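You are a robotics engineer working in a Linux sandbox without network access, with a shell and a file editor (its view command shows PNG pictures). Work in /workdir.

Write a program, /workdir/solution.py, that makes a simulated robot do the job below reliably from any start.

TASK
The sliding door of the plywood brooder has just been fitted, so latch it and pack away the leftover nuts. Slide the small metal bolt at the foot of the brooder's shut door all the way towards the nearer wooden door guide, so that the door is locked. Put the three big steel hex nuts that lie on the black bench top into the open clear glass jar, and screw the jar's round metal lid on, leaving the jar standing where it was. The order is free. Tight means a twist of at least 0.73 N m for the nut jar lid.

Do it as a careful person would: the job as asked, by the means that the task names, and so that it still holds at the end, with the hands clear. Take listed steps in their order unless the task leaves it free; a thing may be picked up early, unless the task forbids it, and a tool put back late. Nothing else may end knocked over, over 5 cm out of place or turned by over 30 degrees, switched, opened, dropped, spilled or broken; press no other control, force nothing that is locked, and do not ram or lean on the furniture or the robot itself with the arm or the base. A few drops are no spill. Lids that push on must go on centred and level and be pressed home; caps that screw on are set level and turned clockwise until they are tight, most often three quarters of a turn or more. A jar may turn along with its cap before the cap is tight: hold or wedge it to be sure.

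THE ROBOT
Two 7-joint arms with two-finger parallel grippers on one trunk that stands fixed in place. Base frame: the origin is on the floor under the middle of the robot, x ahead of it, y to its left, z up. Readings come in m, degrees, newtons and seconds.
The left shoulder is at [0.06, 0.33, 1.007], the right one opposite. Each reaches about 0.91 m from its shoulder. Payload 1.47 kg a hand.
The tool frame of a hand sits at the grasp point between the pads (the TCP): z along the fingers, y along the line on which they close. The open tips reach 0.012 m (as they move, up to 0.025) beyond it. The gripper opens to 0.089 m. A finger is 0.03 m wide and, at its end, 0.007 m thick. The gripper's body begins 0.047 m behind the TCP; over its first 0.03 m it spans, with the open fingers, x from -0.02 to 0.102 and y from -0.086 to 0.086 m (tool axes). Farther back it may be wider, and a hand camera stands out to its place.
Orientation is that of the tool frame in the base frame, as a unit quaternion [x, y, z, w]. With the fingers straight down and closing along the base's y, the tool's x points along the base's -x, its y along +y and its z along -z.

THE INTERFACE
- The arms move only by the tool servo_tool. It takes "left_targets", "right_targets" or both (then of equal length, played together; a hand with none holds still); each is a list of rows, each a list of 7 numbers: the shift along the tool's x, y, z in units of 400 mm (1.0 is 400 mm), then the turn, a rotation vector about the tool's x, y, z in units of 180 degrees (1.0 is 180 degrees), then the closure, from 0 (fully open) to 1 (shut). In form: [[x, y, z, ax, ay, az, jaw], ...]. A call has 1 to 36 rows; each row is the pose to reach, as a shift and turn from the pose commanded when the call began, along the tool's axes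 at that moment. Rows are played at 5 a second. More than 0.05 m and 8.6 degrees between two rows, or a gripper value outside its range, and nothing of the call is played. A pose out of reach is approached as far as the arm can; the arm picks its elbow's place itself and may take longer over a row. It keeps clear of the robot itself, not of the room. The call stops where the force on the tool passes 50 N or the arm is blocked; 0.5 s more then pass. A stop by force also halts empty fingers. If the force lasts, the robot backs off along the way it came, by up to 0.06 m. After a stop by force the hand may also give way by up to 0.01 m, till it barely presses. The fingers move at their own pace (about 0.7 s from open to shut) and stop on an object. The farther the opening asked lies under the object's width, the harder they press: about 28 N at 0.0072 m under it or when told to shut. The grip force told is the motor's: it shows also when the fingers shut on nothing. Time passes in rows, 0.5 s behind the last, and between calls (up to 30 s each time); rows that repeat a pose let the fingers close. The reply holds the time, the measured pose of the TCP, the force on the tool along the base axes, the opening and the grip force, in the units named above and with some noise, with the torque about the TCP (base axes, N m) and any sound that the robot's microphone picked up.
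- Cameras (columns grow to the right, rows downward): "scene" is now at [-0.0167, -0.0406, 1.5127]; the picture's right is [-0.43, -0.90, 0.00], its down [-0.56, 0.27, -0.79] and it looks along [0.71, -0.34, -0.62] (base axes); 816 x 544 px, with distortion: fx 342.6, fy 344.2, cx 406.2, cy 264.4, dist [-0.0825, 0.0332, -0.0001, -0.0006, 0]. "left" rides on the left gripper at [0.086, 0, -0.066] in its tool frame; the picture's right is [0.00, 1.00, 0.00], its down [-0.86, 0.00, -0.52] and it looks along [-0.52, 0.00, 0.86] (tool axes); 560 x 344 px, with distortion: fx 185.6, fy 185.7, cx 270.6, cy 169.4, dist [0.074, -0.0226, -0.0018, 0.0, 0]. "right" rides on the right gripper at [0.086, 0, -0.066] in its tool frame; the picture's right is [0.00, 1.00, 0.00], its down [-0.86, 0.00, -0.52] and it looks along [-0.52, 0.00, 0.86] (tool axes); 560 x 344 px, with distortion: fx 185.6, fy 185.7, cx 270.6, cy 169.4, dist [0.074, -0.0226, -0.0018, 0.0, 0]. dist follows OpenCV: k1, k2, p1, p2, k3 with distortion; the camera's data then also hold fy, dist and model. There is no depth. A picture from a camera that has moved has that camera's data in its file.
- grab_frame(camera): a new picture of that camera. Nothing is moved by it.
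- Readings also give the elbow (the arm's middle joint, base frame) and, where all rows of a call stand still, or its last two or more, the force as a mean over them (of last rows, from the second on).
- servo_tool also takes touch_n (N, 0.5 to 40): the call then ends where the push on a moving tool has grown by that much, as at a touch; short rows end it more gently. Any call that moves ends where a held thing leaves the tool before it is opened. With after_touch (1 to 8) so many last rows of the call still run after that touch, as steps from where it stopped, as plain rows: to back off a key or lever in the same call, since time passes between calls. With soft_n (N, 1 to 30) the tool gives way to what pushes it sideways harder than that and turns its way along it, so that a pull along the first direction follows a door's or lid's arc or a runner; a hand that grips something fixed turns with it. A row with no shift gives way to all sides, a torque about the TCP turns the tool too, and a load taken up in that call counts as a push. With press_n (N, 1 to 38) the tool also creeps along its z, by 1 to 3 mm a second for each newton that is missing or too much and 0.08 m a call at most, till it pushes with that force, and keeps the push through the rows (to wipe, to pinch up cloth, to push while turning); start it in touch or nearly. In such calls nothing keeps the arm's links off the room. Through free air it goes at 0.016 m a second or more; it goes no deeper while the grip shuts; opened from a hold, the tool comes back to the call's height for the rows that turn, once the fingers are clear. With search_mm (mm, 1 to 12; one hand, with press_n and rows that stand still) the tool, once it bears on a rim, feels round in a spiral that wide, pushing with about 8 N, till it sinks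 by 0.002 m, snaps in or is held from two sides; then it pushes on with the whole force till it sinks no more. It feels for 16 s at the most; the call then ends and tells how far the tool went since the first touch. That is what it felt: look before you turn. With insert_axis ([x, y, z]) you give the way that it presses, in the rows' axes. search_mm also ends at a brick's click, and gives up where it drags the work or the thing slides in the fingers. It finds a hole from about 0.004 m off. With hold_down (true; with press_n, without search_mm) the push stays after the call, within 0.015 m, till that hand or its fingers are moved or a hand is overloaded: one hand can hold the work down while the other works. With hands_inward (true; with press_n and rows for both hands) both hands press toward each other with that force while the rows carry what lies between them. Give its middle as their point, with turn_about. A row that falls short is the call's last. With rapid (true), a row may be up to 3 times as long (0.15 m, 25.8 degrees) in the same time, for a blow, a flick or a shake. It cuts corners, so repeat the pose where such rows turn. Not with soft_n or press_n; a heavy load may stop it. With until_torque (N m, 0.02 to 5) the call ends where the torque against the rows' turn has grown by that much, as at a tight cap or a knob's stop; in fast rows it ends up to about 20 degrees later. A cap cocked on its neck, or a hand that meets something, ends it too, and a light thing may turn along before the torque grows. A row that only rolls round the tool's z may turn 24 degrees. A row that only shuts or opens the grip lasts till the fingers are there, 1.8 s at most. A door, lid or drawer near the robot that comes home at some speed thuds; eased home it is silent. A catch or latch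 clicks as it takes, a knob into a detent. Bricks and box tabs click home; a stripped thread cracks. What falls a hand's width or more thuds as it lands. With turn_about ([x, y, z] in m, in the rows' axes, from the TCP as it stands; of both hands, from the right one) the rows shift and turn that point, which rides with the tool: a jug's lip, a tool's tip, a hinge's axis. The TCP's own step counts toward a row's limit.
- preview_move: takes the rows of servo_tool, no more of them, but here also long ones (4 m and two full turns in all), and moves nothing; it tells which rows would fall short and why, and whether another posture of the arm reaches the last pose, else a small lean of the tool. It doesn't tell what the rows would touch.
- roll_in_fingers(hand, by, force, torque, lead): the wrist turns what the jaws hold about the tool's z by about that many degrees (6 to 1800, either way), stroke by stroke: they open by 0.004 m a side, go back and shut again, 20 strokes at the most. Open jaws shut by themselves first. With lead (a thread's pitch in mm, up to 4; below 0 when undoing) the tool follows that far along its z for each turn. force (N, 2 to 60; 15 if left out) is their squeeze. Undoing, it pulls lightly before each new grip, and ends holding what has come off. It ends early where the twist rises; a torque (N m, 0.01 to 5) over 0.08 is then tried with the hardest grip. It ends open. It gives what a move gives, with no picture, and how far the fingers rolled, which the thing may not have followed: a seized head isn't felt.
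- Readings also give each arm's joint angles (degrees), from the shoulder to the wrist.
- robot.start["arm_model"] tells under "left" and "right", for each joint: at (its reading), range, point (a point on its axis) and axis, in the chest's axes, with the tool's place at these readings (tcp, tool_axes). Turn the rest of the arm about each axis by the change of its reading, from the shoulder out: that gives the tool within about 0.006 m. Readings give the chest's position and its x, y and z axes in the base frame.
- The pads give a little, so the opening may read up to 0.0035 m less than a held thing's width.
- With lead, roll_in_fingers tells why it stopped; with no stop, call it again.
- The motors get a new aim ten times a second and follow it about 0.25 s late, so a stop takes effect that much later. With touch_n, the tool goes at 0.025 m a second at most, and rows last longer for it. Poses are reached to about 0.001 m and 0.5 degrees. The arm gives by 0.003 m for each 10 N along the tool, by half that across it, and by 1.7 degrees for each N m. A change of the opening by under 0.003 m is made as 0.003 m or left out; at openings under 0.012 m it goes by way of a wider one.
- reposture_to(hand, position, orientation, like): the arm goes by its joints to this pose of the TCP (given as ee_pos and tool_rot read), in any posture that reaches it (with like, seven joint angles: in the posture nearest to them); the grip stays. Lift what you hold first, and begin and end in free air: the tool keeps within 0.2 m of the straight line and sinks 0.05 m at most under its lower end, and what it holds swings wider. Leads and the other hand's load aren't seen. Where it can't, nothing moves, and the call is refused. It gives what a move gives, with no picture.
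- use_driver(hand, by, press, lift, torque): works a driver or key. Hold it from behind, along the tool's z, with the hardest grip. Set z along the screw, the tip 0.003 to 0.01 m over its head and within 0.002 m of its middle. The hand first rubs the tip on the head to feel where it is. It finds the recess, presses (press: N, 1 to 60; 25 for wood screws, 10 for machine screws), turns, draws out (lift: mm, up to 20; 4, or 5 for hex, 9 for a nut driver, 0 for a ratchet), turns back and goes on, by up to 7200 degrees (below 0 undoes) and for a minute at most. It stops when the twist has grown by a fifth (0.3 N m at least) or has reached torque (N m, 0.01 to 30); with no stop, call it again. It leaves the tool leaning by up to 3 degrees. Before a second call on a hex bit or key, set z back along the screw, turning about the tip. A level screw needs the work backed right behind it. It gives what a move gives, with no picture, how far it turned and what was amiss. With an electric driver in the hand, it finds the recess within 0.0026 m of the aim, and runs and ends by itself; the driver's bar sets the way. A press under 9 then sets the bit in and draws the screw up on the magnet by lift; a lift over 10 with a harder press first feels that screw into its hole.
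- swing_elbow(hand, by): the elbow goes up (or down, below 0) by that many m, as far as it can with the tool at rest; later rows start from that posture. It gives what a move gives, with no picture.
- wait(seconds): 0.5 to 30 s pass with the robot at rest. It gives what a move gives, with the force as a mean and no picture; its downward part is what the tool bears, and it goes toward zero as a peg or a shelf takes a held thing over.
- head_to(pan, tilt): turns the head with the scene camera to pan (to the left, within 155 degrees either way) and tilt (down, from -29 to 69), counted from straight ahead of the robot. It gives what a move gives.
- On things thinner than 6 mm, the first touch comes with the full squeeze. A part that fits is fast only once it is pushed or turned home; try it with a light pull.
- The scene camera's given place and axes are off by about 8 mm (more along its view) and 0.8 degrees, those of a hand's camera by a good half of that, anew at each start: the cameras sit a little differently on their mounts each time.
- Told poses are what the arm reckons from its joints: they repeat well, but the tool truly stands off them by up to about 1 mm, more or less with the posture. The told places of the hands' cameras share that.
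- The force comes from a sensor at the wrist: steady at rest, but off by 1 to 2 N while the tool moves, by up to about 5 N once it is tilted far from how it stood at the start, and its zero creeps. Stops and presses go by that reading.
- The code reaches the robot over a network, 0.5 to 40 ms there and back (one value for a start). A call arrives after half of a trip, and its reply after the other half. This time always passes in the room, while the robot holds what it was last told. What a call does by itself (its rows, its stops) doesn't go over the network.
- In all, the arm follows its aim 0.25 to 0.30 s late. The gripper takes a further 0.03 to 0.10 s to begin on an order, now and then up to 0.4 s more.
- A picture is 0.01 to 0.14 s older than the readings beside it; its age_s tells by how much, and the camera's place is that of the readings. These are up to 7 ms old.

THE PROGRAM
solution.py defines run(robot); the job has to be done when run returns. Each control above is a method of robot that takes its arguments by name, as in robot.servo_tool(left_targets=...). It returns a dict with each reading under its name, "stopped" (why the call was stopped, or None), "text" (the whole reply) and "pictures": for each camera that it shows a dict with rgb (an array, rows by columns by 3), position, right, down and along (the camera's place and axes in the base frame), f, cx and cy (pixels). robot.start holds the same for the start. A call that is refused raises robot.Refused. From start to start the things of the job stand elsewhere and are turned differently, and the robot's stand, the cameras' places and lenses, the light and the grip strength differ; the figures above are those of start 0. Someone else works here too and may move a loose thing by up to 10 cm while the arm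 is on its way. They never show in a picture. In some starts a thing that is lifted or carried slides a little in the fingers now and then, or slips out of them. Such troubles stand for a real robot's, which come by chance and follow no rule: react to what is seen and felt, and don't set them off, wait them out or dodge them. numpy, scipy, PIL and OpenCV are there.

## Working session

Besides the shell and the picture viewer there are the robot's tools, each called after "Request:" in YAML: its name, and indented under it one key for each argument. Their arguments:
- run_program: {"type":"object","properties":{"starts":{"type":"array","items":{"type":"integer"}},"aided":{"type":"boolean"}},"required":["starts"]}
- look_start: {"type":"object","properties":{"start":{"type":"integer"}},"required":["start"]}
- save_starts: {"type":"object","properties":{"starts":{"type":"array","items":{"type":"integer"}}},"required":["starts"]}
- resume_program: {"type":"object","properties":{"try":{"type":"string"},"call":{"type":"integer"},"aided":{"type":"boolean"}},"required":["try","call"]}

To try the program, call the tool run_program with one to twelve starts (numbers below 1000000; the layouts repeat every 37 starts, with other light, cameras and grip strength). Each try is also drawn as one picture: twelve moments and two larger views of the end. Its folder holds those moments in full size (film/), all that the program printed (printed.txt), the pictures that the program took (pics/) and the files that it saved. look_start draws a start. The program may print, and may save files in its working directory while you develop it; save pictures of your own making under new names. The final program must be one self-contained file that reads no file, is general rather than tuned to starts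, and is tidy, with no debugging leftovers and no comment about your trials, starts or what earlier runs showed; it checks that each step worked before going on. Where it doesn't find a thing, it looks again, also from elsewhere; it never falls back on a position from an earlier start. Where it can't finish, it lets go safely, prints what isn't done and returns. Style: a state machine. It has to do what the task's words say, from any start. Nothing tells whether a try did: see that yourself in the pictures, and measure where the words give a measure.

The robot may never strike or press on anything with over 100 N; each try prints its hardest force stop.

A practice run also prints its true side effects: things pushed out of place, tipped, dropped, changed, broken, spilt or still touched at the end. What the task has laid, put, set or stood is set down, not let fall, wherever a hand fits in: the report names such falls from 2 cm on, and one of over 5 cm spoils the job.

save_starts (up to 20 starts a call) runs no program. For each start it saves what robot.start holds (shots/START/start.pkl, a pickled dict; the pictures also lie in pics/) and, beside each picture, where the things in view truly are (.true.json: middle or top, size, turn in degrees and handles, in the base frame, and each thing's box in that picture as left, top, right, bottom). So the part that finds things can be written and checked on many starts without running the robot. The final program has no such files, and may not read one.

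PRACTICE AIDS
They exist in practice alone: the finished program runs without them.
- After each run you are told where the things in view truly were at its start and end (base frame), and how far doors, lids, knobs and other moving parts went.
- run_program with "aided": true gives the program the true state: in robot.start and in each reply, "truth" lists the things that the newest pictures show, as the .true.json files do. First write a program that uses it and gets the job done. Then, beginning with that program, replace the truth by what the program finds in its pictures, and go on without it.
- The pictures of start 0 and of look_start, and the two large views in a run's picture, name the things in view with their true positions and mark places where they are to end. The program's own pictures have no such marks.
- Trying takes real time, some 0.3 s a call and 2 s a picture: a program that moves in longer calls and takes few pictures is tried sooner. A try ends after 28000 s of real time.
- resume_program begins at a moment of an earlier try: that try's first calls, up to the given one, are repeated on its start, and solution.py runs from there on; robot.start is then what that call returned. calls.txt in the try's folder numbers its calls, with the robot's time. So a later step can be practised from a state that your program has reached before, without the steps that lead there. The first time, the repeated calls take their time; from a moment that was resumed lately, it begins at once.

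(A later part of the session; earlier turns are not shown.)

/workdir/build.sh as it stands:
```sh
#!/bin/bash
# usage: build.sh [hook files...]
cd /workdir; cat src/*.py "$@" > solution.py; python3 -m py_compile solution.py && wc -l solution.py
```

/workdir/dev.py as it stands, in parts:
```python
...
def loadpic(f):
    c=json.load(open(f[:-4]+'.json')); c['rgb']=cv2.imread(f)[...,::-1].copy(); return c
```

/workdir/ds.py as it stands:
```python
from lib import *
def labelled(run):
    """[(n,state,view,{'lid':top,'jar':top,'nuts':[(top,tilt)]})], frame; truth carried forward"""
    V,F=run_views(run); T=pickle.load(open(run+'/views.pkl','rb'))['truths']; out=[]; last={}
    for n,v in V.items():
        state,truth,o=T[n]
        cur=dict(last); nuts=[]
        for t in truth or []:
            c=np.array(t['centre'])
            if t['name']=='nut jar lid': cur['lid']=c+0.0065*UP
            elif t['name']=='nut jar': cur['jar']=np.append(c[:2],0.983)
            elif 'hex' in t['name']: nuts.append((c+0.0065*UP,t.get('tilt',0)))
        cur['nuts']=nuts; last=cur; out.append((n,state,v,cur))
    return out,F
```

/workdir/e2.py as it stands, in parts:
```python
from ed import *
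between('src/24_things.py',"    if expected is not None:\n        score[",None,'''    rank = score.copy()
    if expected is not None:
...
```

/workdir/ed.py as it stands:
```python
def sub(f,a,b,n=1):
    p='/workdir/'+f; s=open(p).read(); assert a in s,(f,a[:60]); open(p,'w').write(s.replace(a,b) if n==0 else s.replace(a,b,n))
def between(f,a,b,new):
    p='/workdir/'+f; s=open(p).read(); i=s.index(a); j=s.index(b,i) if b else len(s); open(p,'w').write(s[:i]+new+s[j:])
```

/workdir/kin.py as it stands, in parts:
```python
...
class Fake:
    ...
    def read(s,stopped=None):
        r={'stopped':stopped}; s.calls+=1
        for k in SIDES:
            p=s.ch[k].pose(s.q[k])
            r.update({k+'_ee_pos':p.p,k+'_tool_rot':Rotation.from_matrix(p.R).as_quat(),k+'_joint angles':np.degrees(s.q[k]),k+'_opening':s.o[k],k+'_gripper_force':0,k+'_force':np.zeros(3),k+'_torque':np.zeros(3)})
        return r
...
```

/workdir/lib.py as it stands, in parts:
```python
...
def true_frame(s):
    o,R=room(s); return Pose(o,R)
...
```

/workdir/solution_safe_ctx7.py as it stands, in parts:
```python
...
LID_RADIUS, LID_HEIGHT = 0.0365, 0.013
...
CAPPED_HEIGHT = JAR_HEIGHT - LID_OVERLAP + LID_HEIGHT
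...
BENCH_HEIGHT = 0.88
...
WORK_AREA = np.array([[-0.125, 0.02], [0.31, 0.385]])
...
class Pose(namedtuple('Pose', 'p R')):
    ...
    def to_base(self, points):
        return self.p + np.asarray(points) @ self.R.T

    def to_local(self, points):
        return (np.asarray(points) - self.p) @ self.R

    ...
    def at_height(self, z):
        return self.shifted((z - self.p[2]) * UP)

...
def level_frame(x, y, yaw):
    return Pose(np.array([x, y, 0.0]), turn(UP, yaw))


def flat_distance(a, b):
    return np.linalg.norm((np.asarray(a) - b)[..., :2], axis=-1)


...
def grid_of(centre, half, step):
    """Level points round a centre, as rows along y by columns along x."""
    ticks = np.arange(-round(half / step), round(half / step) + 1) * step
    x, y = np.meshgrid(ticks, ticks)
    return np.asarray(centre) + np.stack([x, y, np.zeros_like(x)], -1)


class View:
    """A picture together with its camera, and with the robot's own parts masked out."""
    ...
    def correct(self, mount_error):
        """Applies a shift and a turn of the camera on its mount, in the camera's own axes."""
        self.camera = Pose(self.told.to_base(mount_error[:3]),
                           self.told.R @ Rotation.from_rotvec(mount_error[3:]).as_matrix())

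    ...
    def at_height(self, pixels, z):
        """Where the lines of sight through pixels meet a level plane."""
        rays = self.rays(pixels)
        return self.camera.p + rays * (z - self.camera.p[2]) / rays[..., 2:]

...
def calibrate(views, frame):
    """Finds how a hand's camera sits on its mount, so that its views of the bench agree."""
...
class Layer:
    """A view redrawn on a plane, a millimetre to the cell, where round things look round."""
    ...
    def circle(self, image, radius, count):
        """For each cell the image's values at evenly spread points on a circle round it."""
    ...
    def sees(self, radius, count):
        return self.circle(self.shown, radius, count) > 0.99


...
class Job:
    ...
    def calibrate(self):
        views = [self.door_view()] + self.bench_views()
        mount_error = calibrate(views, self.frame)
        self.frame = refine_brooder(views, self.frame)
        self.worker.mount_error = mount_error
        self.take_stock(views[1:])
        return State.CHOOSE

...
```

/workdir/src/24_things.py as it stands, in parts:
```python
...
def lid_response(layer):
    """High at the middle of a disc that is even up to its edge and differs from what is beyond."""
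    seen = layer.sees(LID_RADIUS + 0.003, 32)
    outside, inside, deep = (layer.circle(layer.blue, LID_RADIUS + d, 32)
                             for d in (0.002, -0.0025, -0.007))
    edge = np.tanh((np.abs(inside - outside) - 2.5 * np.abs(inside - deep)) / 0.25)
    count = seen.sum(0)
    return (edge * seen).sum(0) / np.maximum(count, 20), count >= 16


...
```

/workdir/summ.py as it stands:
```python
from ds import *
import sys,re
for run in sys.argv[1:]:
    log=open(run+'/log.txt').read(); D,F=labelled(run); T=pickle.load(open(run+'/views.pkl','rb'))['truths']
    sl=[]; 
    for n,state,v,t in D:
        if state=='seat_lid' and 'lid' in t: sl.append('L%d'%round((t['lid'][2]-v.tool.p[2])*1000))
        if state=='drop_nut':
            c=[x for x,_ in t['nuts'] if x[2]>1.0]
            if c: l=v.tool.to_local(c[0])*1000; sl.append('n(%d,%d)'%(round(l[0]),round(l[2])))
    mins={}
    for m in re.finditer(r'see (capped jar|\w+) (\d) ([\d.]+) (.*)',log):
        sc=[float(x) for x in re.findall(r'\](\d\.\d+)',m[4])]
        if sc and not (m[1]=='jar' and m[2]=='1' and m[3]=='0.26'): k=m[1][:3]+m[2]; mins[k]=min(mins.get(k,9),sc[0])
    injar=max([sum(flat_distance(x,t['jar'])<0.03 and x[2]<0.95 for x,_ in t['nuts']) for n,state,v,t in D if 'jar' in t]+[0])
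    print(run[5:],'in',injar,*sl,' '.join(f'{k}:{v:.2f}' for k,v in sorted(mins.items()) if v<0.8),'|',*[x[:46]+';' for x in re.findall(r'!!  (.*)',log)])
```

Request:
run_program:
  starts: [3000,3001,3002,3003,3004,3005,3006,3007,3008,3009,3010,3011]

```text
start 3000: the program ran to its end; ended at 285 s after 137 calls; force stops 0; side effects: none; picture: runs/035_start3000/film.png
truly, at the start (base frame, m): brooder door bolt middle [0.632, -0.247, 0.916], slid to 0.022 (shut 0.0, open 0.022); m-sixteen hex nut middle [0.587, -0.092, 0.886], turned -135.0 degrees; nut jar middle [0.467, -0.085, 0.931], turned -135.0 degrees; m-sixteen hex nut middle [0.643, -0.035, 0.886], turned -135.0 degrees; m-sixteen hex nut middle [0.502, -0.191, 0.886], turned -135.0 degrees; nut jar lid middle [0.566, 0.014, 0.886], turned -135.0 degrees; brooder door middle [0.695, -0.213, 1.038], slid to -0.0 (shut 0.0, open 0.25)
truly, at the end (base frame, m): brooder door bolt middle [0.617, -0.263, 0.916], slid to 0.0 (shut 0.0, open 0.022); m-sixteen hex nut middle [0.467, -0.068, 0.903], turned -137.0 degrees; nut jar middle [0.467, -0.085, 0.931], turned -136.0 degrees; m-sixteen hex nut middle [0.467, -0.106, 0.9], turned 178.0 degrees; m-sixteen hex nut middle [0.47, -0.077, 0.89], turned -136.0 degrees; nut jar lid middle [0.467, -0.085, 0.981], turned -33.0 degrees; brooder door middle [0.695, -0.213, 1.038], slid to -0.0 (shut 0.0, open 0.25); vice jaw middle [0.592, 0.197, 0.821], slid to 0.096 (shut 0.0, open 0.1)
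truly, parts that move: brooder door bolt slides from 0 (shut) to 22 (open) mm: 22 at the start, -0 to 22 on the way, 0 at the end; brooder door slides from 0 (shut) to 250 (open) mm: -0 at the start, -0 to -0 on the way, -0 at the end; vice jaw slides from 0 (shut) to 100 (open) mm: 96 at the start, 96 to 96 on the way, 96 at the end; vice handle turns from 0 (shut) to 4500 (open) degrees: 4320 at the start, 4320 to 4320 on the way, 4320 at the end
Done: door latched, nuts in the jar, lid tightened to 0.96 N m.

start 3001: the program ran to its end; ended at 297 s after 148 calls; force stops 0; side effects: none; picture: runs/035_start3001/film.png
truly, at the start (base frame, m): brooder door bolt middle [0.345, -0.622, 0.916], slid to 0.022 (shut 0.0, open 0.022); m-sixteen hex nut middle [0.423, -0.48, 0.886], turned 180.0 degrees; nut jar middle [0.343, -0.39, 0.931], turned 180.0 degrees; m-sixteen hex nut middle [0.503, -0.48, 0.886], turned 180.0 degrees; m-sixteen hex nut middle [0.293, -0.49, 0.886], turned 180.0 degrees; nut jar lid middle [0.483, -0.39, 0.886], turned 180.0 degrees; brooder door middle [0.414, -0.642, 1.038], slid to -0.0 (shut 0.0, open 0.25)
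truly, at the end (base frame, m): brooder door bolt middle [0.323, -0.622, 0.916], slid to -0.0 (shut 0.0, open 0.022); m-sixteen hex nut middle [0.336, -0.377, 0.903], turned -178.0 degrees; nut jar middle [0.345, -0.39, 0.931], turned 176.0 degrees; m-sixteen hex nut middle [0.359, -0.396, 0.89], turned -122.0 degrees; m-sixteen hex nut middle [0.333, -0.379, 0.89], turned -172.0 degrees; nut jar lid middle [0.345, -0.39, 0.981], turned -85.0 degrees; brooder door middle [0.414, -0.642, 1.038], slid to -0.0 (shut 0.0, open 0.25); vice jaw middle [0.608, -0.28, 0.821], slid to 0.096 (shut 0.0, open 0.1)
truly, parts that move: brooder door bolt slides from 0 (shut) to 22 (open) mm: 22 at the start, -0 to 22 on the way, -0 at the end; brooder door slides from 0 (shut) to 250 (open) mm: -0 at the start, -0 to -0 on the way, -0 at the end; vice jaw slides from 0 (shut) to 100 (open) mm: 96 at the start, 96 to 96 on the way, 96 at the end; vice handle turns from 0 (shut) to 4500 (open) degrees: 4320 at the start, 4320 to 4320 on the way, 4320 at the end
CALIBRATE: the right arm did not reach the posture asked
Done: door latched, nuts in the jar, lid tightened to 0.95 N m.

start 3002: the program ran to its end; ended at 314 s after 151 calls; force stops 0; side effects: none; picture: runs/035_start3002/film.png
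truly, at the start (base frame, m): brooder door bolt middle [0.392, -0.572, 0.916], slid to 0.022 (shut 0.0, open 0.022); m-sixteen hex nut middle [0.47, -0.43, 0.886], turned 180.0 degrees; nut jar middle [0.39, -0.34, 0.931], turned 180.0 degrees; m-sixteen hex nut middle [0.55, -0.43, 0.886], turned 180.0 degrees; m-sixteen hex nut middle [0.34, -0.44, 0.886], turned 180.0 degrees; brooder door middle [0.461, -0.592, 1.038], slid to -0.0 (shut 0.0, open 0.25)
truly, at the end (base frame, m): brooder door bolt middle [0.37, -0.572, 0.916], slid to 0.0 (shut 0.0, open 0.022); m-sixteen hex nut middle [0.407, -0.338, 0.89], turned 35.0 degrees; nut jar middle [0.392, -0.34, 0.931], turned 168.0 degrees; m-sixteen hex nut middle [0.4, -0.35, 0.903], turned 173.0 degrees; m-sixteen hex nut middle [0.377, -0.34, 0.89], turned -24.0 degrees; nut jar lid middle [0.392, -0.34, 0.981], turned -91.0 degrees; brooder door middle [0.461, -0.592, 1.038], slid to -0.0 (shut 0.0, open 0.25); vice jaw middle [0.558, -0.23, 0.821], slid to 0.096 (shut 0.0, open 0.1); vice handle middle [0.558, -0.206, 0.747], turned to 4320.0 degrees (shut 0.0, open 4500.0)
truly, parts that move: brooder door bolt slides from 0 (shut) to 22 (open) mm: 22 at the start, -0 to 22 on the way, 0 at the end; brooder door slides from 0 (shut) to 250 (open) mm: -0 at the start, -0 to -0 on the way, -0 at the end; vice jaw slides from 0 (shut) to 100 (open) mm: 96 at the start, 96 to 96 on the way, 96 at the end; vice handle turns from 0 (shut) to 4500 (open) degrees: 4320 at the start, 4320 to 4320 on the way, 4320 at the end
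Done: door latched, nuts in the jar, lid tightened to 1.00 N m.

start 3003: the program ran to its end; ended at 345 s after 176 calls; force stops 0; side effects: none; picture: runs/035_start3003/film.png
truly, at the start (base frame, m): brooder door bolt middle [0.739, -0.141, 0.916], slid to 0.022 (shut 0.0, open 0.022); m-sixteen hex nut middle [0.693, 0.014, 0.886], turned -135.0 degrees; nut jar middle [0.573, 0.021, 0.931], turned -135.0 degrees; m-sixteen hex nut middle [0.75, 0.071, 0.886], turned -135.0 degrees; m-sixteen hex nut middle [0.608, -0.085, 0.886], turned -135.0 degrees; nut jar lid middle [0.672, 0.12, 0.886], turned -135.0 degrees; vice jaw middle [0.592, 0.197, 0.821], slid to 0.096 (shut 0.0, open 0.1)
truly, at the end (base frame, m): brooder door bolt middle [0.723, -0.157, 0.916], slid to -0.0 (shut 0.0, open 0.022); nut jar middle [0.574, 0.02, 0.931], turned -136.0 degrees; nut jar lid middle [0.574, 0.02, 0.981], turned -30.0 degrees; brooder door middle [0.801, -0.106, 1.038], slid to -0.0 (shut 0.0, open 0.25); vice jaw middle [0.592, 0.197, 0.821], slid to 0.096 (shut 0.0, open 0.1); vice handle middle [0.576, 0.214, 0.747], turned to 4320.0 degrees (shut 0.0, open 4500.0)
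truly, parts that move: brooder door bolt slides from 0 (shut) to 22 (open) mm: 22 at the start, -0 to 22 on the way, -0 at the end; vice jaw slides from 0 (shut) to 100 (open) mm: 96 at the start, 96 to 96 on the way, 96 at the end; brooder door slides from 0 (shut) to 250 (open) mm: -0 at the start, -0 to -0 on the way, -0 at the end; vice handle turns from 0 (shut) to 4500 (open) degrees: 4320 at the start, 4320 to 4320 on the way, 4320 at the end
HOLD_JAR: reposture_to was refused: it found no way there; nothing moved
Done: door latched, nuts in the jar, lid tightened to 0.97 N m.

start 3004: the program ran to its end; ended at 306 s after 145 calls; force stops 0; side effects: none; picture: runs/035_start3004/film.png
truly, at the start (base frame, m): brooder door bolt middle [0.722, -0.323, 0.916], slid to 0.022 (shut 0.0, open 0.022); m-sixteen hex nut middle [0.677, -0.167, 0.886], turned -135.0 degrees; nut jar middle [0.557, -0.16, 0.931], turned -135.0 degrees; m-sixteen hex nut middle [0.733, -0.111, 0.886], turned -135.0 degrees; m-sixteen hex nut middle [0.592, -0.266, 0.886], turned -135.0 degrees
truly, at the end (base frame, m): brooder door bolt middle [0.707, -0.339, 0.916], slid to 0.0 (shut 0.0, open 0.022); m-sixteen hex nut middle [0.557, -0.162, 0.903], turned -134.0 degrees; nut jar middle [0.554, -0.159, 0.931], turned -136.0 degrees; m-sixteen hex nut middle [0.569, -0.159, 0.89], turned 15.0 degrees; m-sixteen hex nut middle [0.539, -0.162, 0.89], turned -141.0 degrees; nut jar lid middle [0.554, -0.159, 0.981], turned -27.0 degrees; brooder door middle [0.785, -0.288, 1.038], slid to -0.0 (shut 0.0, open 0.25); vice jaw middle [0.592, 0.126, 0.821], slid to 0.096 (shut 0.0, open 0.1)
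truly, parts that move: brooder door bolt slides from 0 (shut) to 22 (open) mm: 22 at the start, -0 to 22 on the way, 0 at the end; brooder door slides from 0 (shut) to 250 (open) mm: -0 at the start, -0 to -0 on the way, -0 at the end; vice jaw slides from 0 (shut) to 100 (open) mm: 96 at the start, 96 to 96 on the way, 96 at the end; vice handle turns from 0 (shut) to 4500 (open) degrees: 4320 at the start, 4320 to 4320 on the way, 4320 at the end
Done: door latched, nuts in the jar, lid tightened to 1.01 N m.

start 3005: the program ran to its end; ended at 425 s after 219 calls; force stops 0; side effects: none; picture: runs/035_start3005/film.png
truly, at the start (base frame, m): brooder door bolt middle [0.468, -0.622, 0.916], slid to 0.022 (shut 0.0, open 0.022); m-sixteen hex nut middle [0.546, -0.48, 0.886], turned -180.0 degrees; nut jar middle [0.466, -0.39, 0.931], turned 180.0 degrees; m-sixteen hex nut middle [0.626, -0.48, 0.886], turned -180.0 degrees; m-sixteen hex nut middle [0.416, -0.49, 0.886], turned -180.0 degrees; brooder door middle [0.537, -0.642, 1.038], slid to -0.0 (shut 0.0, open 0.25)
truly, at the end (base frame, m): brooder door bolt middle [0.446, -0.622, 0.916], slid to 0.0 (shut 0.0, open 0.022); m-sixteen hex nut middle [0.46, -0.374, 0.89], turned -171.0 degrees; nut jar middle [0.465, -0.39, 0.931], turned 179.0 degrees; m-sixteen hex nut middle [0.464, -0.4, 0.903], turned -157.0 degrees; m-sixteen hex nut middle [0.47, -0.405, 0.89], turned 170.0 degrees; nut jar lid middle [0.465, -0.39, 0.981], turned -78.0 degrees; brooder door middle [0.537, -0.642, 1.038], slid to -0.0 (shut 0.0, open 0.25); vice jaw middle [0.608, -0.279, 0.821], slid to 0.096 (shut 0.0, open 0.1); vice handle middle [0.608, -0.256, 0.747], turned to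 4320.0 degrees (shut 0.0, open 4500.0)
truly, parts that move: brooder door bolt slides from 0 (shut) to 22 (open) mm: 22 at the start, -0 to 22 on the way, 0 at the end; brooder door slides from 0 (shut) to 250 (open) mm: -0 at the start, -0 to -0 on the way, -0 at the end; vice jaw slides from 0 (shut) to 100 (open) mm: 96 at the start, 96 to 96 on the way, 96 at the end; vice handle turns from 0 (shut) to 4500 (open) degrees: 4320 at the start, 4320 to 4320 on the way, 4320 at the end
SEARCH: the brooder is not clearly seen
SURVEY: the lid is not to be seen
SURVEY: the lid is not to be seen
SURVEY: the lid is not to be seen
SURVEY: the lid is not to be seen
SURVEY: the lid is not to be seen
SURVEY: the lid is not to be seen
Done: door latched, nuts in the jar, lid tightened to 0.97 N m.

start 3006: the program ran to its end; ended at 322 s after 164 calls; force stops 0; side effects: none; picture: runs/035_start3006/film.png
truly, at the start (base frame, m): brooder door bolt middle [0.766, -0.225, 0.916], slid to 0.022 (shut 0.0, open 0.022); m-sixteen hex nut middle [0.721, -0.07, 0.886], turned -135.0 degrees; nut jar middle [0.6, -0.063, 0.931], turned -135.0 degrees; m-sixteen hex nut middle [0.777, -0.013, 0.886], turned -135.0 degrees; m-sixteen hex nut middle [0.636, -0.169, 0.886], turned -135.0 degrees
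truly, at the end (base frame, m): brooder door bolt middle [0.751, -0.241, 0.916], slid to -0.0 (shut 0.0, open 0.022); m-sixteen hex nut middle [0.619, -0.06, 0.9], turned -86.0 degrees; nut jar middle [0.598, -0.061, 0.931], turned -137.0 degrees; m-sixteen hex nut middle [0.603, -0.075, 0.9], turned -84.0 degrees; m-sixteen hex nut middle [0.585, -0.05, 0.89], turned -135.0 degrees; nut jar lid middle [0.598, -0.061, 0.981], turned -40.0 degrees; brooder door middle [0.829, -0.191, 1.038], slid to -0.0 (shut 0.0, open 0.25); vice jaw middle [0.663, 0.197, 0.821], slid to 0.096 (shut 0.0, open 0.1); vice handle middle [0.646, 0.214, 0.747], turned to 4320.0 degrees (shut 0.0, open 4500.0)
truly, parts that move: brooder door bolt slides from 0 (shut) to 22 (open) mm: 22 at the start, -0 to 22 on the way, -0 at the end; brooder door slides from 0 (shut) to 250 (open) mm: -0 at the start, -0 to -0 on the way, -0 at the end; vice jaw slides from 0 (shut) to 100 (open) mm: 96 at the start, 96 to 96 on the way, 96 at the end; vice handle turns from 0 (shut) to 4500 (open) degrees: 4320 at the start, 4320 to 4320 on the way, 4320 at the end
Done: door latched, nuts in the jar, lid tightened to 0.90 N m.

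start 3007: the program ran to its end; ended at 351 s after 173 calls; force stops 0; side effects: none; picture: runs/035_start3007/film.png
truly, at the start (base frame, m): brooder door bolt middle [0.644, -0.174, 0.916], slid to 0.022 (shut 0.0, open 0.022); m-sixteen hex nut middle [0.598, -0.018, 0.886], turned -135.0 degrees; nut jar middle [0.478, -0.011, 0.931], turned -135.0 degrees; m-sixteen hex nut middle [0.655, 0.038, 0.886], turned -135.0 degrees; m-sixteen hex nut middle [0.513, -0.117, 0.886], turned -135.0 degrees; nut jar lid middle [0.577, 0.088, 0.886], turned -135.0 degrees; vice jaw middle [0.521, 0.268, 0.821], slid to 0.096 (shut 0.0, open 0.1); brooder door middle [0.706, -0.139, 1.038], slid to -0.0 (shut 0.0, open 0.25)
truly, at the end (base frame, m): brooder door bolt middle [0.628, -0.189, 0.916], slid to -0.0 (shut 0.0, open 0.022); m-sixteen hex nut middle [0.474, 0.008, 0.9], turned -166.0 degrees; nut jar middle [0.478, -0.013, 0.931], turned -139.0 degrees; m-sixteen hex nut middle [0.464, -0.018, 0.9], turned 89.0 degrees; m-sixteen hex nut middle [0.492, -0.019, 0.89], turned -137.0 degrees; nut jar lid middle [0.478, -0.013, 0.981], turned -43.0 degrees; brooder door middle [0.706, -0.139, 1.038], slid to -0.0 (shut 0.0, open 0.25); vice jaw middle [0.521, 0.268, 0.821], slid to 0.096 (shut 0.0, open 0.1)
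truly, parts that move: brooder door bolt slides from 0 (shut) to 22 (open) mm: 22 at the start, -0 to 22 on the way, -0 at the end; vice jaw slides from 0 (shut) to 100 (open) mm: 96 at the start, 96 to 96 on the way, 96 at the end; brooder door slides from 0 (shut) to 250 (open) mm: -0 at the start, -0 to -0 on the way, -0 at the end; vice handle turns from 0 (shut) to 4500 (open) degrees: 4320 at the start, 4320 to 4320 on the way, 4320 at the end
FETCH_NUT: the left hand was stopped in row 6 (left hand): the held thing left the tool; the commanded pose is now the measured one
Done: door latched, nuts in the jar, lid tightened to 0.96 N m.

start 3008: the program ran to its end; ended at 292 s after 140 calls; force stops 0; side effects: none; picture: runs/035_start3008/film.png
truly, at the start (base frame, m): brooder door bolt middle [0.681, -0.199, 0.916], slid to 0.022 (shut 0.0, open 0.022); m-sixteen hex nut middle [0.636, -0.043, 0.886], turned -135.0 degrees; nut jar middle [0.515, -0.036, 0.931], turned -135.0 degrees; m-sixteen hex nut middle [0.692, 0.014, 0.886], turned -135.0 degrees; m-sixteen hex nut middle [0.551, -0.142, 0.886], turned -135.0 degrees
truly, at the end (base frame, m): brooder door bolt middle [0.666, -0.214, 0.916], slid to -0.0 (shut 0.0, open 0.022); m-sixteen hex nut middle [0.513, -0.039, 0.89], turned -129.0 degrees; nut jar middle [0.514, -0.036, 0.931], turned -136.0 degrees; m-sixteen hex nut middle [0.511, -0.05, 0.903], turned -136.0 degrees; m-sixteen hex nut middle [0.523, -0.02, 0.911], turned 52.0 degrees; nut jar lid middle [0.514, -0.036, 0.981], turned -34.0 degrees; brooder door middle [0.744, -0.164, 1.038], slid to -0.0 (shut 0.0, open 0.25); vice jaw middle [0.521, 0.126, 0.821], slid to 0.096 (shut 0.0, open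 0.1); vice handle middle [0.505, 0.143, 0.747], turned to 4320.0 degrees (shut 0.0, open 4500.0)
truly, parts that move: brooder door bolt slides from 0 (shut) to 22 (open) mm: 22 at the start, -0 to 22 on the way, -0 at the end; brooder door slides from 0 (shut) to 250 (open) mm: -0 at the start, -0 to -0 on the way, -0 at the end; vice jaw slides from 0 (shut) to 100 (open) mm: 96 at the start, 96 to 96 on the way, 96 at the end; vice handle turns from 0 (shut) to 4500 (open) degrees: 4320 at the start, 4320 to 4320 on the way, 4320 at the end
Done: door latched, nuts in the jar, lid tightened to 0.99 N m.

start 3009: the program ran to its end; ended at 333 s after 156 calls; force stops 0; side effects: none; picture: runs/035_start3009/film.png
truly, at the start (base frame, m): brooder door bolt middle [0.766, -0.296, 0.916], slid to 0.022 (shut 0.0, open 0.022); m-sixteen hex nut middle [0.721, -0.141, 0.886], turned -135.0 degrees; nut jar middle [0.6, -0.134, 0.931], turned -135.0 degrees; m-sixteen hex nut middle [0.777, -0.084, 0.886], turned -135.0 degrees; m-sixteen hex nut middle [0.636, -0.24, 0.886], turned -135.0 degrees
truly, at the end (base frame, m): brooder door bolt middle [0.751, -0.312, 0.916], slid to 0.0 (shut 0.0, open 0.022); m-sixteen hex nut middle [0.593, -0.12, 0.903], turned -126.0 degrees; nut jar middle [0.6, -0.135, 0.931], turned -136.0 degrees; m-sixteen hex nut middle [0.605, -0.15, 0.899], turned -156.0 degrees; m-sixteen hex nut middle [0.595, -0.13, 0.89], turned -136.0 degrees; nut jar lid middle [0.6, -0.135, 0.981], turned -33.0 degrees; brooder door middle [0.829, -0.261, 1.038], slid to -0.0 (shut 0.0, open 0.25); vice jaw middle [0.627, 0.162, 0.821], slid to 0.096 (shut 0.0, open 0.1)
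truly, parts that move: brooder door bolt slides from 0 (shut) to 22 (open) mm: 22 at the start, -0 to 22 on the way, 0 at the end; brooder door slides from 0 (shut) to 250 (open) mm: -0 at the start, -0 to -0 on the way, -0 at the end; vice jaw slides from 0 (shut) to 100 (open) mm: 96 at the start, 96 to 96 on the way, 96 at the end; vice handle turns from 0 (shut) to 4500 (open) degrees: 4320 at the start, 4320 to 4320 on the way, 4320 at the end
FETCH_NUT: the right hand was stopped in row 9 (right hand): the held thing left the tool; the commanded pose is now the measured one
Done: door latched, nuts in the jar, lid tightened to 0.97 N m.

start 3010: the program ran to its end; ended at 322 s after 160 calls; force stops 0; side effects: none; picture: runs/035_start3010/film.png
truly, at the start (base frame, m): brooder door bolt middle [0.562, -0.247, 0.916], slid to 0.022 (shut 0.0, open 0.022); m-sixteen hex nut middle [0.517, -0.091, 0.886], turned -135.0 degrees; nut jar middle [0.397, -0.084, 0.931], turned -135.0 degrees; m-sixteen hex nut middle [0.573, -0.035, 0.886], turned -135.0 degrees; m-sixteen hex nut middle [0.432, -0.19, 0.886], turned -135.0 degrees; nut jar lid middle [0.496, 0.015, 0.886], turned -135.0 degrees; brooder door middle [0.625, -0.212, 1.038], slid to -0.0 (shut 0.0, open 0.25); vice jaw middle [0.521, 0.197, 0.821], slid to 0.096 (shut 0.0, open 0.1)
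truly, at the end (base frame, m): brooder door bolt middle [0.547, -0.262, 0.916], slid to -0.0 (shut 0.0, open 0.022); m-sixteen hex nut middle [0.409, -0.078, 0.903], turned -143.0 degrees; nut jar middle [0.396, -0.084, 0.931], turned -149.0 degrees; m-sixteen hex nut middle [0.401, -0.081, 0.916], turned -149.0 degrees; m-sixteen hex nut middle [0.398, -0.082, 0.89], turned -148.0 degrees; nut jar lid middle [0.396, -0.084, 0.981], turned -53.0 degrees; brooder door middle [0.625, -0.212, 1.038], slid to -0.0 (shut 0.0, open 0.25); vice jaw middle [0.521, 0.197, 0.821], slid to 0.096 (shut 0.0, open 0.1)
truly, parts that move: brooder door bolt slides from 0 (shut) to 22 (open) mm: 22 at the start, -0 to 22 on the way, -0 at the end; brooder door slides from 0 (shut) to 250 (open) mm: -0 at the start, -0 to -0 on the way, -0 at the end; vice jaw slides from 0 (shut) to 100 (open) mm: 96 at the start, 96 to 96 on the way, 96 at the end; vice handle turns from 0 (shut) to 4500 (open) degrees: 4320 at the start, 4320 to 4320 on the way, 4320 at the end
Done: door latched, nuts in the jar, lid tightened to 0.90 N m.

start 3011: the program ran to its end; ended at 287 s after 140 calls; force stops 0; side effects: none; picture: runs/035_start3011/film.png
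truly, at the start (base frame, m): brooder door bolt middle [0.622, 0.34, 0.916], slid to 0.022 (shut 0.0, open 0.022); m-sixteen hex nut middle [0.48, 0.418, 0.886], turned -90.0 degrees; nut jar middle [0.39, 0.338, 0.931], turned -90.0 degrees; m-sixteen hex nut middle [0.48, 0.498, 0.886], turned -90.0 degrees; m-sixteen hex nut middle [0.49, 0.288, 0.886], turned -90.0 degrees; brooder door middle [0.642, 0.409, 1.038], slid to -0.0 (shut 0.0, open 0.25); nut jar lid middle [0.39, 0.478, 0.886], turned -90.0 degrees; nest box lid middle [0.437, 0.91, 1.206], turned -90.0 degrees; vice jaw middle [0.279, 0.608, 0.821], slid to 0.096 (shut 0.0, open 0.1)
truly, at the end (base frame, m): brooder door bolt middle [0.622, 0.318, 0.916], slid to -0.0 (shut 0.0, open 0.022); m-sixteen hex nut middle [0.386, 0.355, 0.9], turned 21.0 degrees; nut jar middle [0.389, 0.339, 0.931], turned -91.0 degrees; m-sixteen hex nut middle [0.388, 0.33, 0.903], turned -91.0 degrees; m-sixteen hex nut middle [0.389, 0.332, 0.89], turned -93.0 degrees; nut jar lid middle [0.389, 0.339, 0.981], turned 11.0 degrees; brooder door middle [0.642, 0.409, 1.038], slid to -0.0 (shut 0.0, open 0.25); vice jaw middle [0.279, 0.608, 0.821], slid to 0.096 (shut 0.0, open 0.1)
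truly, parts that move: brooder door bolt slides from 0 (shut) to 22 (open) mm: 22 at the start, -0 to 22 on the way, -0 at the end; brooder door slides from 0 (shut) to 250 (open) mm: -0 at the start, -0 to -0 on the way, -0 at the end; vice jaw slides from 0 (shut) to 100 (open) mm: 96 at the start, 96 to 96 on the way, 96 at the end; vice handle turns from 0 (shut) to 4500 (open) degrees: 4320 at the start, 4320 to 4320 on the way, 4320 at the end
Done: door latched, nuts in the jar, lid tightened to 0.96 N m.
```

```bash
cd /workdir; cp solution.py solution_safe_ctx7.py; ls runs/035_start3005/pics | grep png | tr '\n' ' '; echo; ls runs/035_start3003/pics | grep png | tail -8 | tr '\n' ' '; cat mont.py; head -c 600 runs/035_start3005/pics/$(ls runs/035_start3005/pics | grep json | tail -1)
```

```text
000_left.png 000_right.png 000_scene.png 006_scene.png 007_left.png 008_right.png 012_right.png 015_right.png 021_right.png 023_right.png 027_right.png 045_right.png 049_right.png 058_right.png 067_right.png 075_right.png 083_right.png 091_right.png 099_right.png 101_right.png 103_right.png 107_right.png 114_right.png 124_right.png 126_right.png 128_right.png 131_right.png 134_right.png 136_right.png 193_right.png 195_right.png 198_right.png 203_right.png 205_right.png 208_right.png 213_right.png 215_right.png 217_right.png 223_right.png 225_right.png 227_right.png 233_right.png 235_right.png 237_right.png 242_right.png 245_right.png 247_right.png 252_right.png 254_right.png 256_right.png 
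138_left.png 140_left.png 143_left.png 149_left.png 151_left.png 204_left.png 206_left.png 208_left.png import sys,cv2,numpy as np
def montage(ims,cols,scale=1.0):
    h=max(i.shape[0] for i in ims); w=max(i.shape[1] for i in ims)
    rows=(len(ims)+cols-1)//cols
    M=np.zeros((rows*h,cols*w,3),np.uint8)
    for k,i in enumerate(ims):
        if i.ndim==2: i=cv2.cvtColor(i,cv2.COLOR_GRAY2BGR)
        M[k//cols*h:k//cols*h+i.shape[0],k%cols*w:k%cols*w+i.shape[1]]=i
    if scale!=1: M=cv2.resize(M,None,fx=scale,fy=scale,interpolation=cv2.INTER_AREA if scale<1 else cv2.INTER_CUBIC)
    return M
if __name__=='__main__':
    out,cols,scale=sys.argv[1],int(sys.argv[2]),float(sys.argv[3])
    cv2.imwrite(out,montage([cv2.imread(f) for f in sys.argv[4:]],cols,scale))
{"position": [0.5616, -0.4448, 1.2087], "right": [-0.5745, -0.8186, 0.0021], "down": [-0.7866, 0.5529, 0.2748], "along": [-0.2262, 0.1563, -0.9615], "f": 185.6, "cx": 270.6, "cy": 169.4, "fy": 185.7, "dist": [0.074, -0.0226, -0.0018, 0.0, 0], "model": "radial", "age_s": 0.025}
```

```bash
cd /workdir && P=runs/035_start3005/pics; Q=runs/035_start3003/pics; python3 mont.py v/a.png 3 0.8 $P/193_right.png $P/195_right.png $P/198_right.png $P/203_right.png $P/205_right.png $P/208_right.png $Q/204_left.png $Q/206_left.png $Q/208_left.png
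```

```text
(no output)
```

View /workdir/v/a.png

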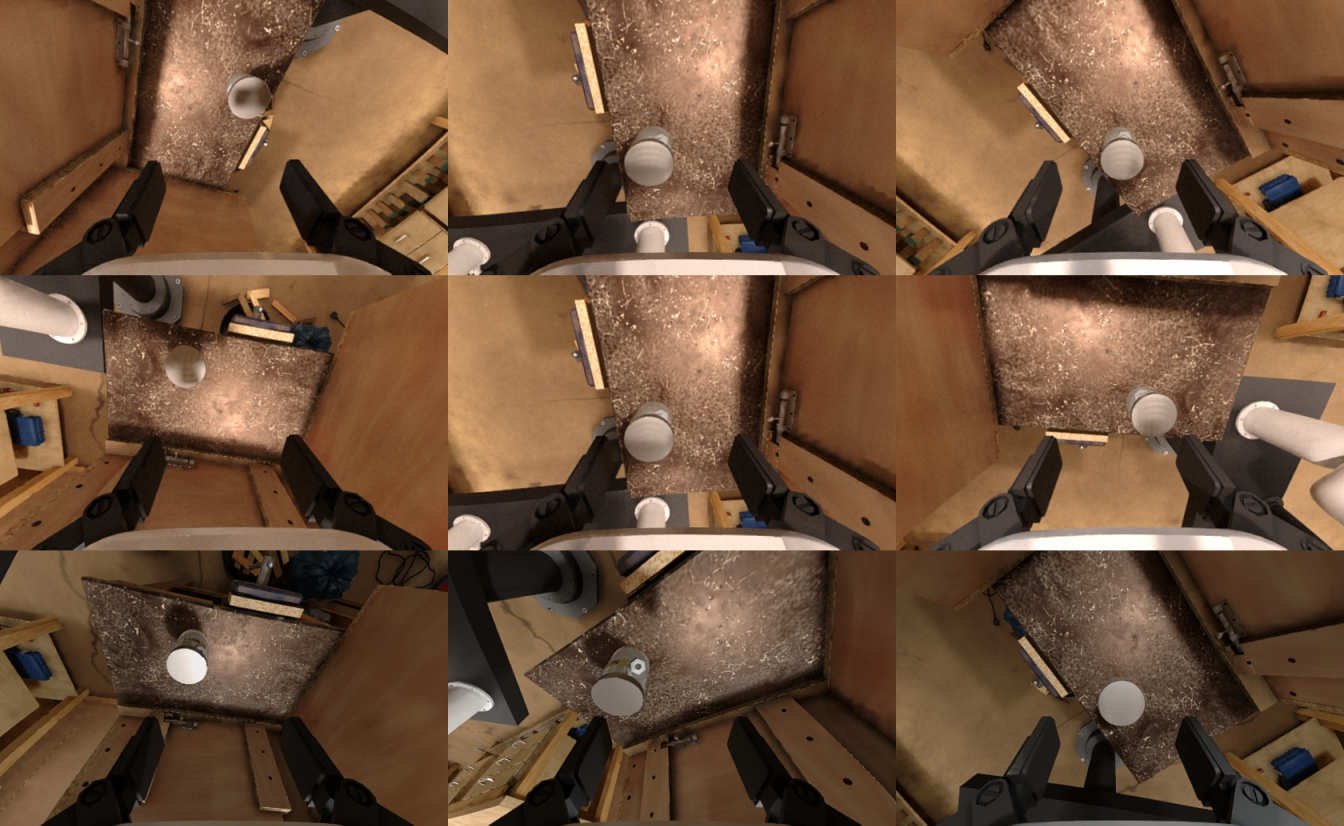

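```bash
cd /workdir && cat > t30.py <<'E'
import os; os.environ['OMP_NUM_THREADS']=os.environ['OPENBLAS_NUM_THREADS']='1'
from ds import *
import glob
cv2.setNumThreads(1)
def make(k,w,sc):
    def resp(layer):
        seen = layer.sees(LID_RADIUS + 0.003, 32)
        o,i,d = (np.array([layer.circle(im, LID_RADIUS + x, 32) for im in (layer.blue,k*(layer.blue-layer.red))]) for x in (0.002, -0.0025, -0.007))
        edge = np.tanh((np.hypot(*(i-o)) - w*np.hypot(*(i-d))) / sc)
        count = seen.sum(0)
        return (edge * seen).sum(0) / np.maximum(count, 20), count >= 16
    return resp
VAR={'cur':make(0,2.5,.25),'k2':make(2,2.5,.25),'k3':make(3,2.5,.25),'k3w2':make(3,2,.3),'k4w2':make(4,2,.35),'k3w15':make(3,1.5,.35)}
def maps(vs,F,h):
    plane=level_frame(*F.to_base([0.09,0.2,0])[:2],0).at_height(BENCH_HEIGHT+h); pts=grid_of(plane.p,0.2,0.001)
    l=F.to_local(pts)[...,:2]; ok=np.all((WORK_AREA[0]<l)&(l<WORK_AREA[1]),-1); Ls=[Layer(v,plane,0.2) for v in vs]
    return {n:np.array([np.where(s[1],s[0],0)*ok for s in map(r,Ls)]) for n,r in VAR.items()},pts
def judge(vs,F,lid):
    out={}; capped=lid[2]>0.95
    for name,h in (('top',LID_HEIGHT),('cap',CAPPED_HEIGHT)):
        M,pts=maps(vs,F,h); near=flat_distance(pts,lid)<0.005; far=flat_distance(pts,lid)>0.022
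        for n,S in M.items():
            S3=np.sort(S,axis=0)[-2:].mean(0)
            if (name=='cap')==capped:
                out[n,name+' true3']=S3[near].max(); out[n,name+' true1']=min(s[near].max() for s in S if s[near].max()!=0); out[n,name+' other']=S3[far].max()
            else: out[n,name+' false']=S3.max()
    return out
def job(run):
    R=[]
    if run=='x':
        P='runs/035_start3005/pics/'; V=lambda n:View(loadpic(f'{P}{n:03d}_right.png')); F=true_frame(3005)
        e=calibrate([V(n) for n in (12,15,21,23)],F)
        for tri in ((124,126,128),(193,195,198),(203,205,208),(213,215,217)):
            vs=[V(n) for n in tri]; [v.correct(e) for v in vs]; R.append(judge(vs,F,np.array([0.465,-0.39,0.987])))
        return R
    D,F=labelled(run); sv=[d for d in D if d[1]=='survey']
    for k in list(range(0,len(sv)-2,3))[-3:]:
        if 'lid' in sv[k+2][3]: R.append(judge([d[2] for d in sv[k:k+3]],F,sv[k+2][3]['lid']))
    return R
if __name__=='__main__':
    from multiprocessing import Pool
    with Pool(2) as p: A=p.map(job,['x']+sorted(glob.glob('runs/02[678]_start*')),1)
    pickle.dump(A,open('v/lidscores.pkl','wb'))
    for n in VAR:
        print(n,'3005 cap3',[round(float(r[n,'cap true3']),2) for r in A[0]],'cap1',[round(float(r[n,'cap true1']),2) for r in A[0]])
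        for key in ('top true3','top true1','top other','top false','cap true3','cap true1','cap other','cap false'):
            x=np.sort([r[n,key] for R in A for r in R if (n,key) in r]); print('   ',key,(x[:4] if 'true' in key else x[-3:]).round(2),end='')
        print()
E
time python3 t30.py
```

```text
cur 3005 cap3 [0.67, 0.45, 0.31, 0.28] cap1 [0.44, 0.35, 0.3, 0.2]
    top true3 [0.91 0.92 0.93 0.93]    top true1 [0.77 0.82 0.85 0.87]    top other [0.22 0.25 0.29]    top false [0.23 0.24 0.25]    cap true3 [0.28 0.31 0.45 0.48]    cap true1 [0.2  0.3  0.35 0.42]    cap other [0.25 0.26 0.27]    cap false [0.22 0.22 0.28]
k2 3005 cap3 [0.71, 0.55, 0.41, 0.3] cap1 [0.46, 0.44, 0.39, 0.24]
    top true3 [0.95 0.96 0.96 0.97]    top true1 [0.84 0.87 0.88 0.92]    top other [0.18 0.19 0.22]    top false [0.21 0.21 0.23]    cap true3 [0.3  0.41 0.52 0.55]    cap true1 [0.24 0.39 0.44 0.46]    cap other [0.22 0.24 0.28]    cap false [0.19 0.21 0.24]
k3 3005 cap3 [0.74, 0.6, 0.47, 0.31] cap1 [0.48, 0.47, 0.43, 0.29]
    top true3 [0.97 0.97 0.98 0.98]    top true1 [0.89 0.89 0.93 0.95]    top other [0.16 0.18 0.2 ]    top false [0.21 0.23 0.24]    cap true3 [0.31 0.47 0.55 0.6 ]    cap true1 [0.29 0.43 0.45 0.47]    cap other [0.21 0.23 0.28]    cap false [0.17 0.18 0.24]
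k3w2 3005 cap3 [0.8, 0.72, 0.62, 0.43] cap1 [0.55, 0.64, 0.55, 0.43]
    top true3 [0.97 0.98 0.98 0.98]    top true1 [0.91 0.91 0.94 0.95]    top other [0.26 0.28 0.28]    top false [0.27 0.3  0.35]    cap true3 [0.43 0.62 0.64 0.68]    cap true1 [0.43 0.51 0.55 0.55]    cap other [0.26 0.29 0.29]    cap false [0.23 0.25 0.26]
k4w2 3005 cap3 [0.81, 0.73, 0.65, 0.43] cap1 [0.55, 0.64, 0.56, 0.44]
    top true3 [0.98 0.98 0.98 0.99]    top true1 [0.91 0.92 0.94 0.95]    top other [0.26 0.29 0.3 ]    top false [0.27 0.32 0.37]    cap true3 [0.43 0.64 0.65 0.67]    cap true1 [0.44 0.49 0.55 0.56]    cap other [0.27 0.28 0.28]    cap false [0.24 0.26 0.27]
k3w15 3005 cap3 [0.84, 0.8, 0.73, 0.58] cap1 [0.62, 0.74, 0.61, 0.55]
    top true3 [0.97 0.98 0.98 0.98]    top true1 [0.92 0.93 0.94 0.94]    top other [0.39 0.41 0.41]    top false [0.35 0.4  0.42]    cap true3 [0.58 0.72 0.72 0.73]    cap true1 [0.55 0.6  0.61 0.62]    cap other [0.34 0.35 0.35]    cap false [0.32 0.32 0.33]
real	6m2.900s
user	9m34.429s
sys	2m2.757s
```

```bash
cd /workdir && python3 - <<'E'
from ed import *
sub('src/24_things.py',"""    outside, inside, deep = (layer.circle(layer.blue, LID_RADIUS + d, 32)
                             for d in (0.002, -0.0025, -0.007))
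    edge = np.tanh((np.abs(inside - outside) - 2.5 * np.abs(inside - deep)) / 0.25)
""","""    channels = (layer.blue, 3 * (layer.blue - layer.red))
    outside, inside, deep = (np.array([layer.circle(own, LID_RADIUS + d, 32) for own in channels])
                             for d in (0.002, -0.0025, -0.007))
    edge = np.tanh((np.hypot(*(inside - outside)) - 1.5 * np.hypot(*(inside - deep))) / 0.35)
""")
E
cat > t31.py <<'E'
from ds import *
import glob
old={}; exec(''.join(open(f).read() for f in sorted(glob.glob('src_bak_ctx7/*.py'))),old)
E={}
for run in sorted(glob.glob('runs/02[678]_start*')):
    D,F=labelled(run)
    for n,state,v,t in D:
        if state in('fetch_lid','hold_jar') and 'lid' in t:
            name='LID_TOP' if state=='fetch_lid' else 'JAR_CAP'; ps=[]
            for tag,ns in (('old',old),('new',globals())):
                r=ns['locate']([v],ns[name],t['lid'],0.012,t['lid']); E.setdefault((state,tag),[]).append(flat_distance(r[0],t['lid'])*1000 if r else np.nan); ps+=r[:1]
            if len(ps)==2: E.setdefault((state,'diff'),[]).append(flat_distance(*ps)*1000)
for k,x in E.items(): x=np.array(x); print(k,len(x),'missed',np.isnan(x).sum(),'mean',np.nanmean(x).round(2),'max',np.nanmax(x).round(2))
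E
python3 t31.py; python3 summ.py runs/02[678]_start* | grep -o "jar[13]:[0-9.]*\|nut[13]:[0-9.]*" | sort | awk -F: 'c[$1]++<3' | tr '\n' ' '; ./build.sh exp/hook.py
```

```text
('fetch_lid', 'old') 36 missed 0 mean 0.76 max 1.94
('fetch_lid', 'new') 36 missed 0 mean 0.75 max 1.96
('fetch_lid', 'diff') 36 missed 0 mean 0.14 max 0.3
('hold_jar', 'old') 109 missed 0 mean 0.81 max 2.03
('hold_jar', 'new') 109 missed 0 mean 0.83 max 2.01
('hold_jar', 'diff') 109 missed 0 mean 0.16 max 1.17
jar1:0.62 jar1:0.67 jar1:0.69 jar3:0.47 jar3:0.56 jar3:0.58 nut1:0.54 nut1:0.58 nut1:0.59 nut3:0.32 nut3:0.32 nut3:0.34 1604 solution.py
```

Request:
run_program:
  starts: [3001,3005]
  aided: true

```text
start 3001: the program ran to its end; ended at 338 s after 164 calls; force stops 0; side effects: none; picture: runs/036_start3001/film.png
truly, at the start (base frame, m): brooder door bolt middle [0.345, -0.622, 0.916], slid to 0.022 (shut 0.0, open 0.022); m-sixteen hex nut middle [0.423, -0.48, 0.886], turned 180.0 degrees; nut jar middle [0.343, -0.39, 0.931], turned 180.0 degrees; m-sixteen hex nut middle [0.503, -0.48, 0.886], turned 180.0 degrees; m-sixteen hex nut middle [0.293, -0.49, 0.886], turned 180.0 degrees; nut jar lid middle [0.483, -0.39, 0.886], turned 180.0 degrees; brooder door middle [0.414, -0.642, 1.038], slid to -0.0 (shut 0.0, open 0.25)
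truly, at the end (base frame, m): brooder door bolt middle [0.323, -0.622, 0.916], slid to 0.0 (shut 0.0, open 0.022); m-sixteen hex nut middle [0.344, -0.387, 0.903], turned -173.0 degrees; nut jar middle [0.342, -0.388, 0.931], turned 177.0 degrees; m-sixteen hex nut middle [0.339, -0.39, 0.916], turned 156.0 degrees; m-sixteen hex nut middle [0.343, -0.385, 0.89], turned 174.0 degrees; nut jar lid middle [0.342, -0.388, 0.981], turned -84.0 degrees; brooder door middle [0.414, -0.642, 1.038], slid to -0.0 (shut 0.0, open 0.25); vice jaw middle [0.608, -0.28, 0.821], slid to 0.096 (shut 0.0, open 0.1); wire mesh cover middle [0.4, -0.855, 1.201], turned 180.0 degrees; plywood brooder middle [0.654, -0.636, 1.198], turned 180.0 degrees
truly, parts that move: brooder door bolt slides from 0 (shut) to 22 (open) mm: 22 at the start, -0 to 22 on the way, 0 at the end; brooder door slides from 0 (shut) to 250 (open) mm: -0 at the start, -0 to -0 on the way, -0 at the end; vice jaw slides from 0 (shut) to 100 (open) mm: 96 at the start, 96 to 96 on the way, 96 at the end; vice handle turns from 0 (shut) to 4500 (open) degrees: 4320 at the start, 4320 to 4320 on the way, 4320 at the end
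CALIBRATE: the right arm did not reach the posture asked
FETCH_NUT: the right hand was stopped in row 5 (right hand): the held thing left the tool; the commanded pose is now the measured one
Done: door latched, nuts in the jar, lid tightened to 0.95 N m.

start 3005: the program ran to its end; ended at 374 s after 187 calls; force stops 0; side effects: none; picture: runs/036_start3005/film.png
truly, at the start (base frame, m): brooder door bolt middle [0.468, -0.622, 0.916], slid to 0.022 (shut 0.0, open 0.022); m-sixteen hex nut middle [0.546, -0.48, 0.886], turned -180.0 degrees; nut jar middle [0.466, -0.39, 0.931], turned 180.0 degrees; m-sixteen hex nut middle [0.626, -0.48, 0.886], turned -180.0 degrees; m-sixteen hex nut middle [0.416, -0.49, 0.886], turned -180.0 degrees; brooder door middle [0.537, -0.642, 1.038], slid to -0.0 (shut 0.0, open 0.25)
truly, at the end (base frame, m): brooder door bolt middle [0.446, -0.622, 0.916], slid to -0.0 (shut 0.0, open 0.022); m-sixteen hex nut middle [0.46, -0.396, 0.9], turned 163.0 degrees; nut jar middle [0.466, -0.389, 0.931], turned 177.0 degrees; m-sixteen hex nut middle [0.474, -0.376, 0.903], turned 39.0 degrees; m-sixteen hex nut middle [0.465, -0.373, 0.89], turned -180.0 degrees; nut jar lid middle [0.466, -0.389, 0.981], turned -87.0 degrees; brooder door middle [0.537, -0.642, 1.038], slid to -0.0 (shut 0.0, open 0.25); vice jaw middle [0.608, -0.279, 0.821], slid to 0.096 (shut 0.0, open 0.1); vice handle middle [0.608, -0.256, 0.747], turned to 4320.0 degrees (shut 0.0, open 4500.0)
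truly, parts that move: brooder door bolt slides from 0 (shut) to 22 (open) mm: 22 at the start, -0 to 22 on the way, -0 at the end; brooder door slides from 0 (shut) to 250 (open) mm: -0 at the start, -0 to -0 on the way, -0 at the end; vice jaw slides from 0 (shut) to 100 (open) mm: 96 at the start, 96 to 96 on the way, 96 at the end; vice handle turns from 0 (shut) to 4500 (open) degrees: 4320 at the start, 4320 to 4320 on the way, 4320 at the end
SEARCH: the brooder is not clearly seen
FETCH_NUT: the right hand was stopped in row 6 (right hand): the held thing left the tool; the commanded pose is now the measured one
Done: door latched, nuts in the jar, lid tightened to 0.91 N m.
```

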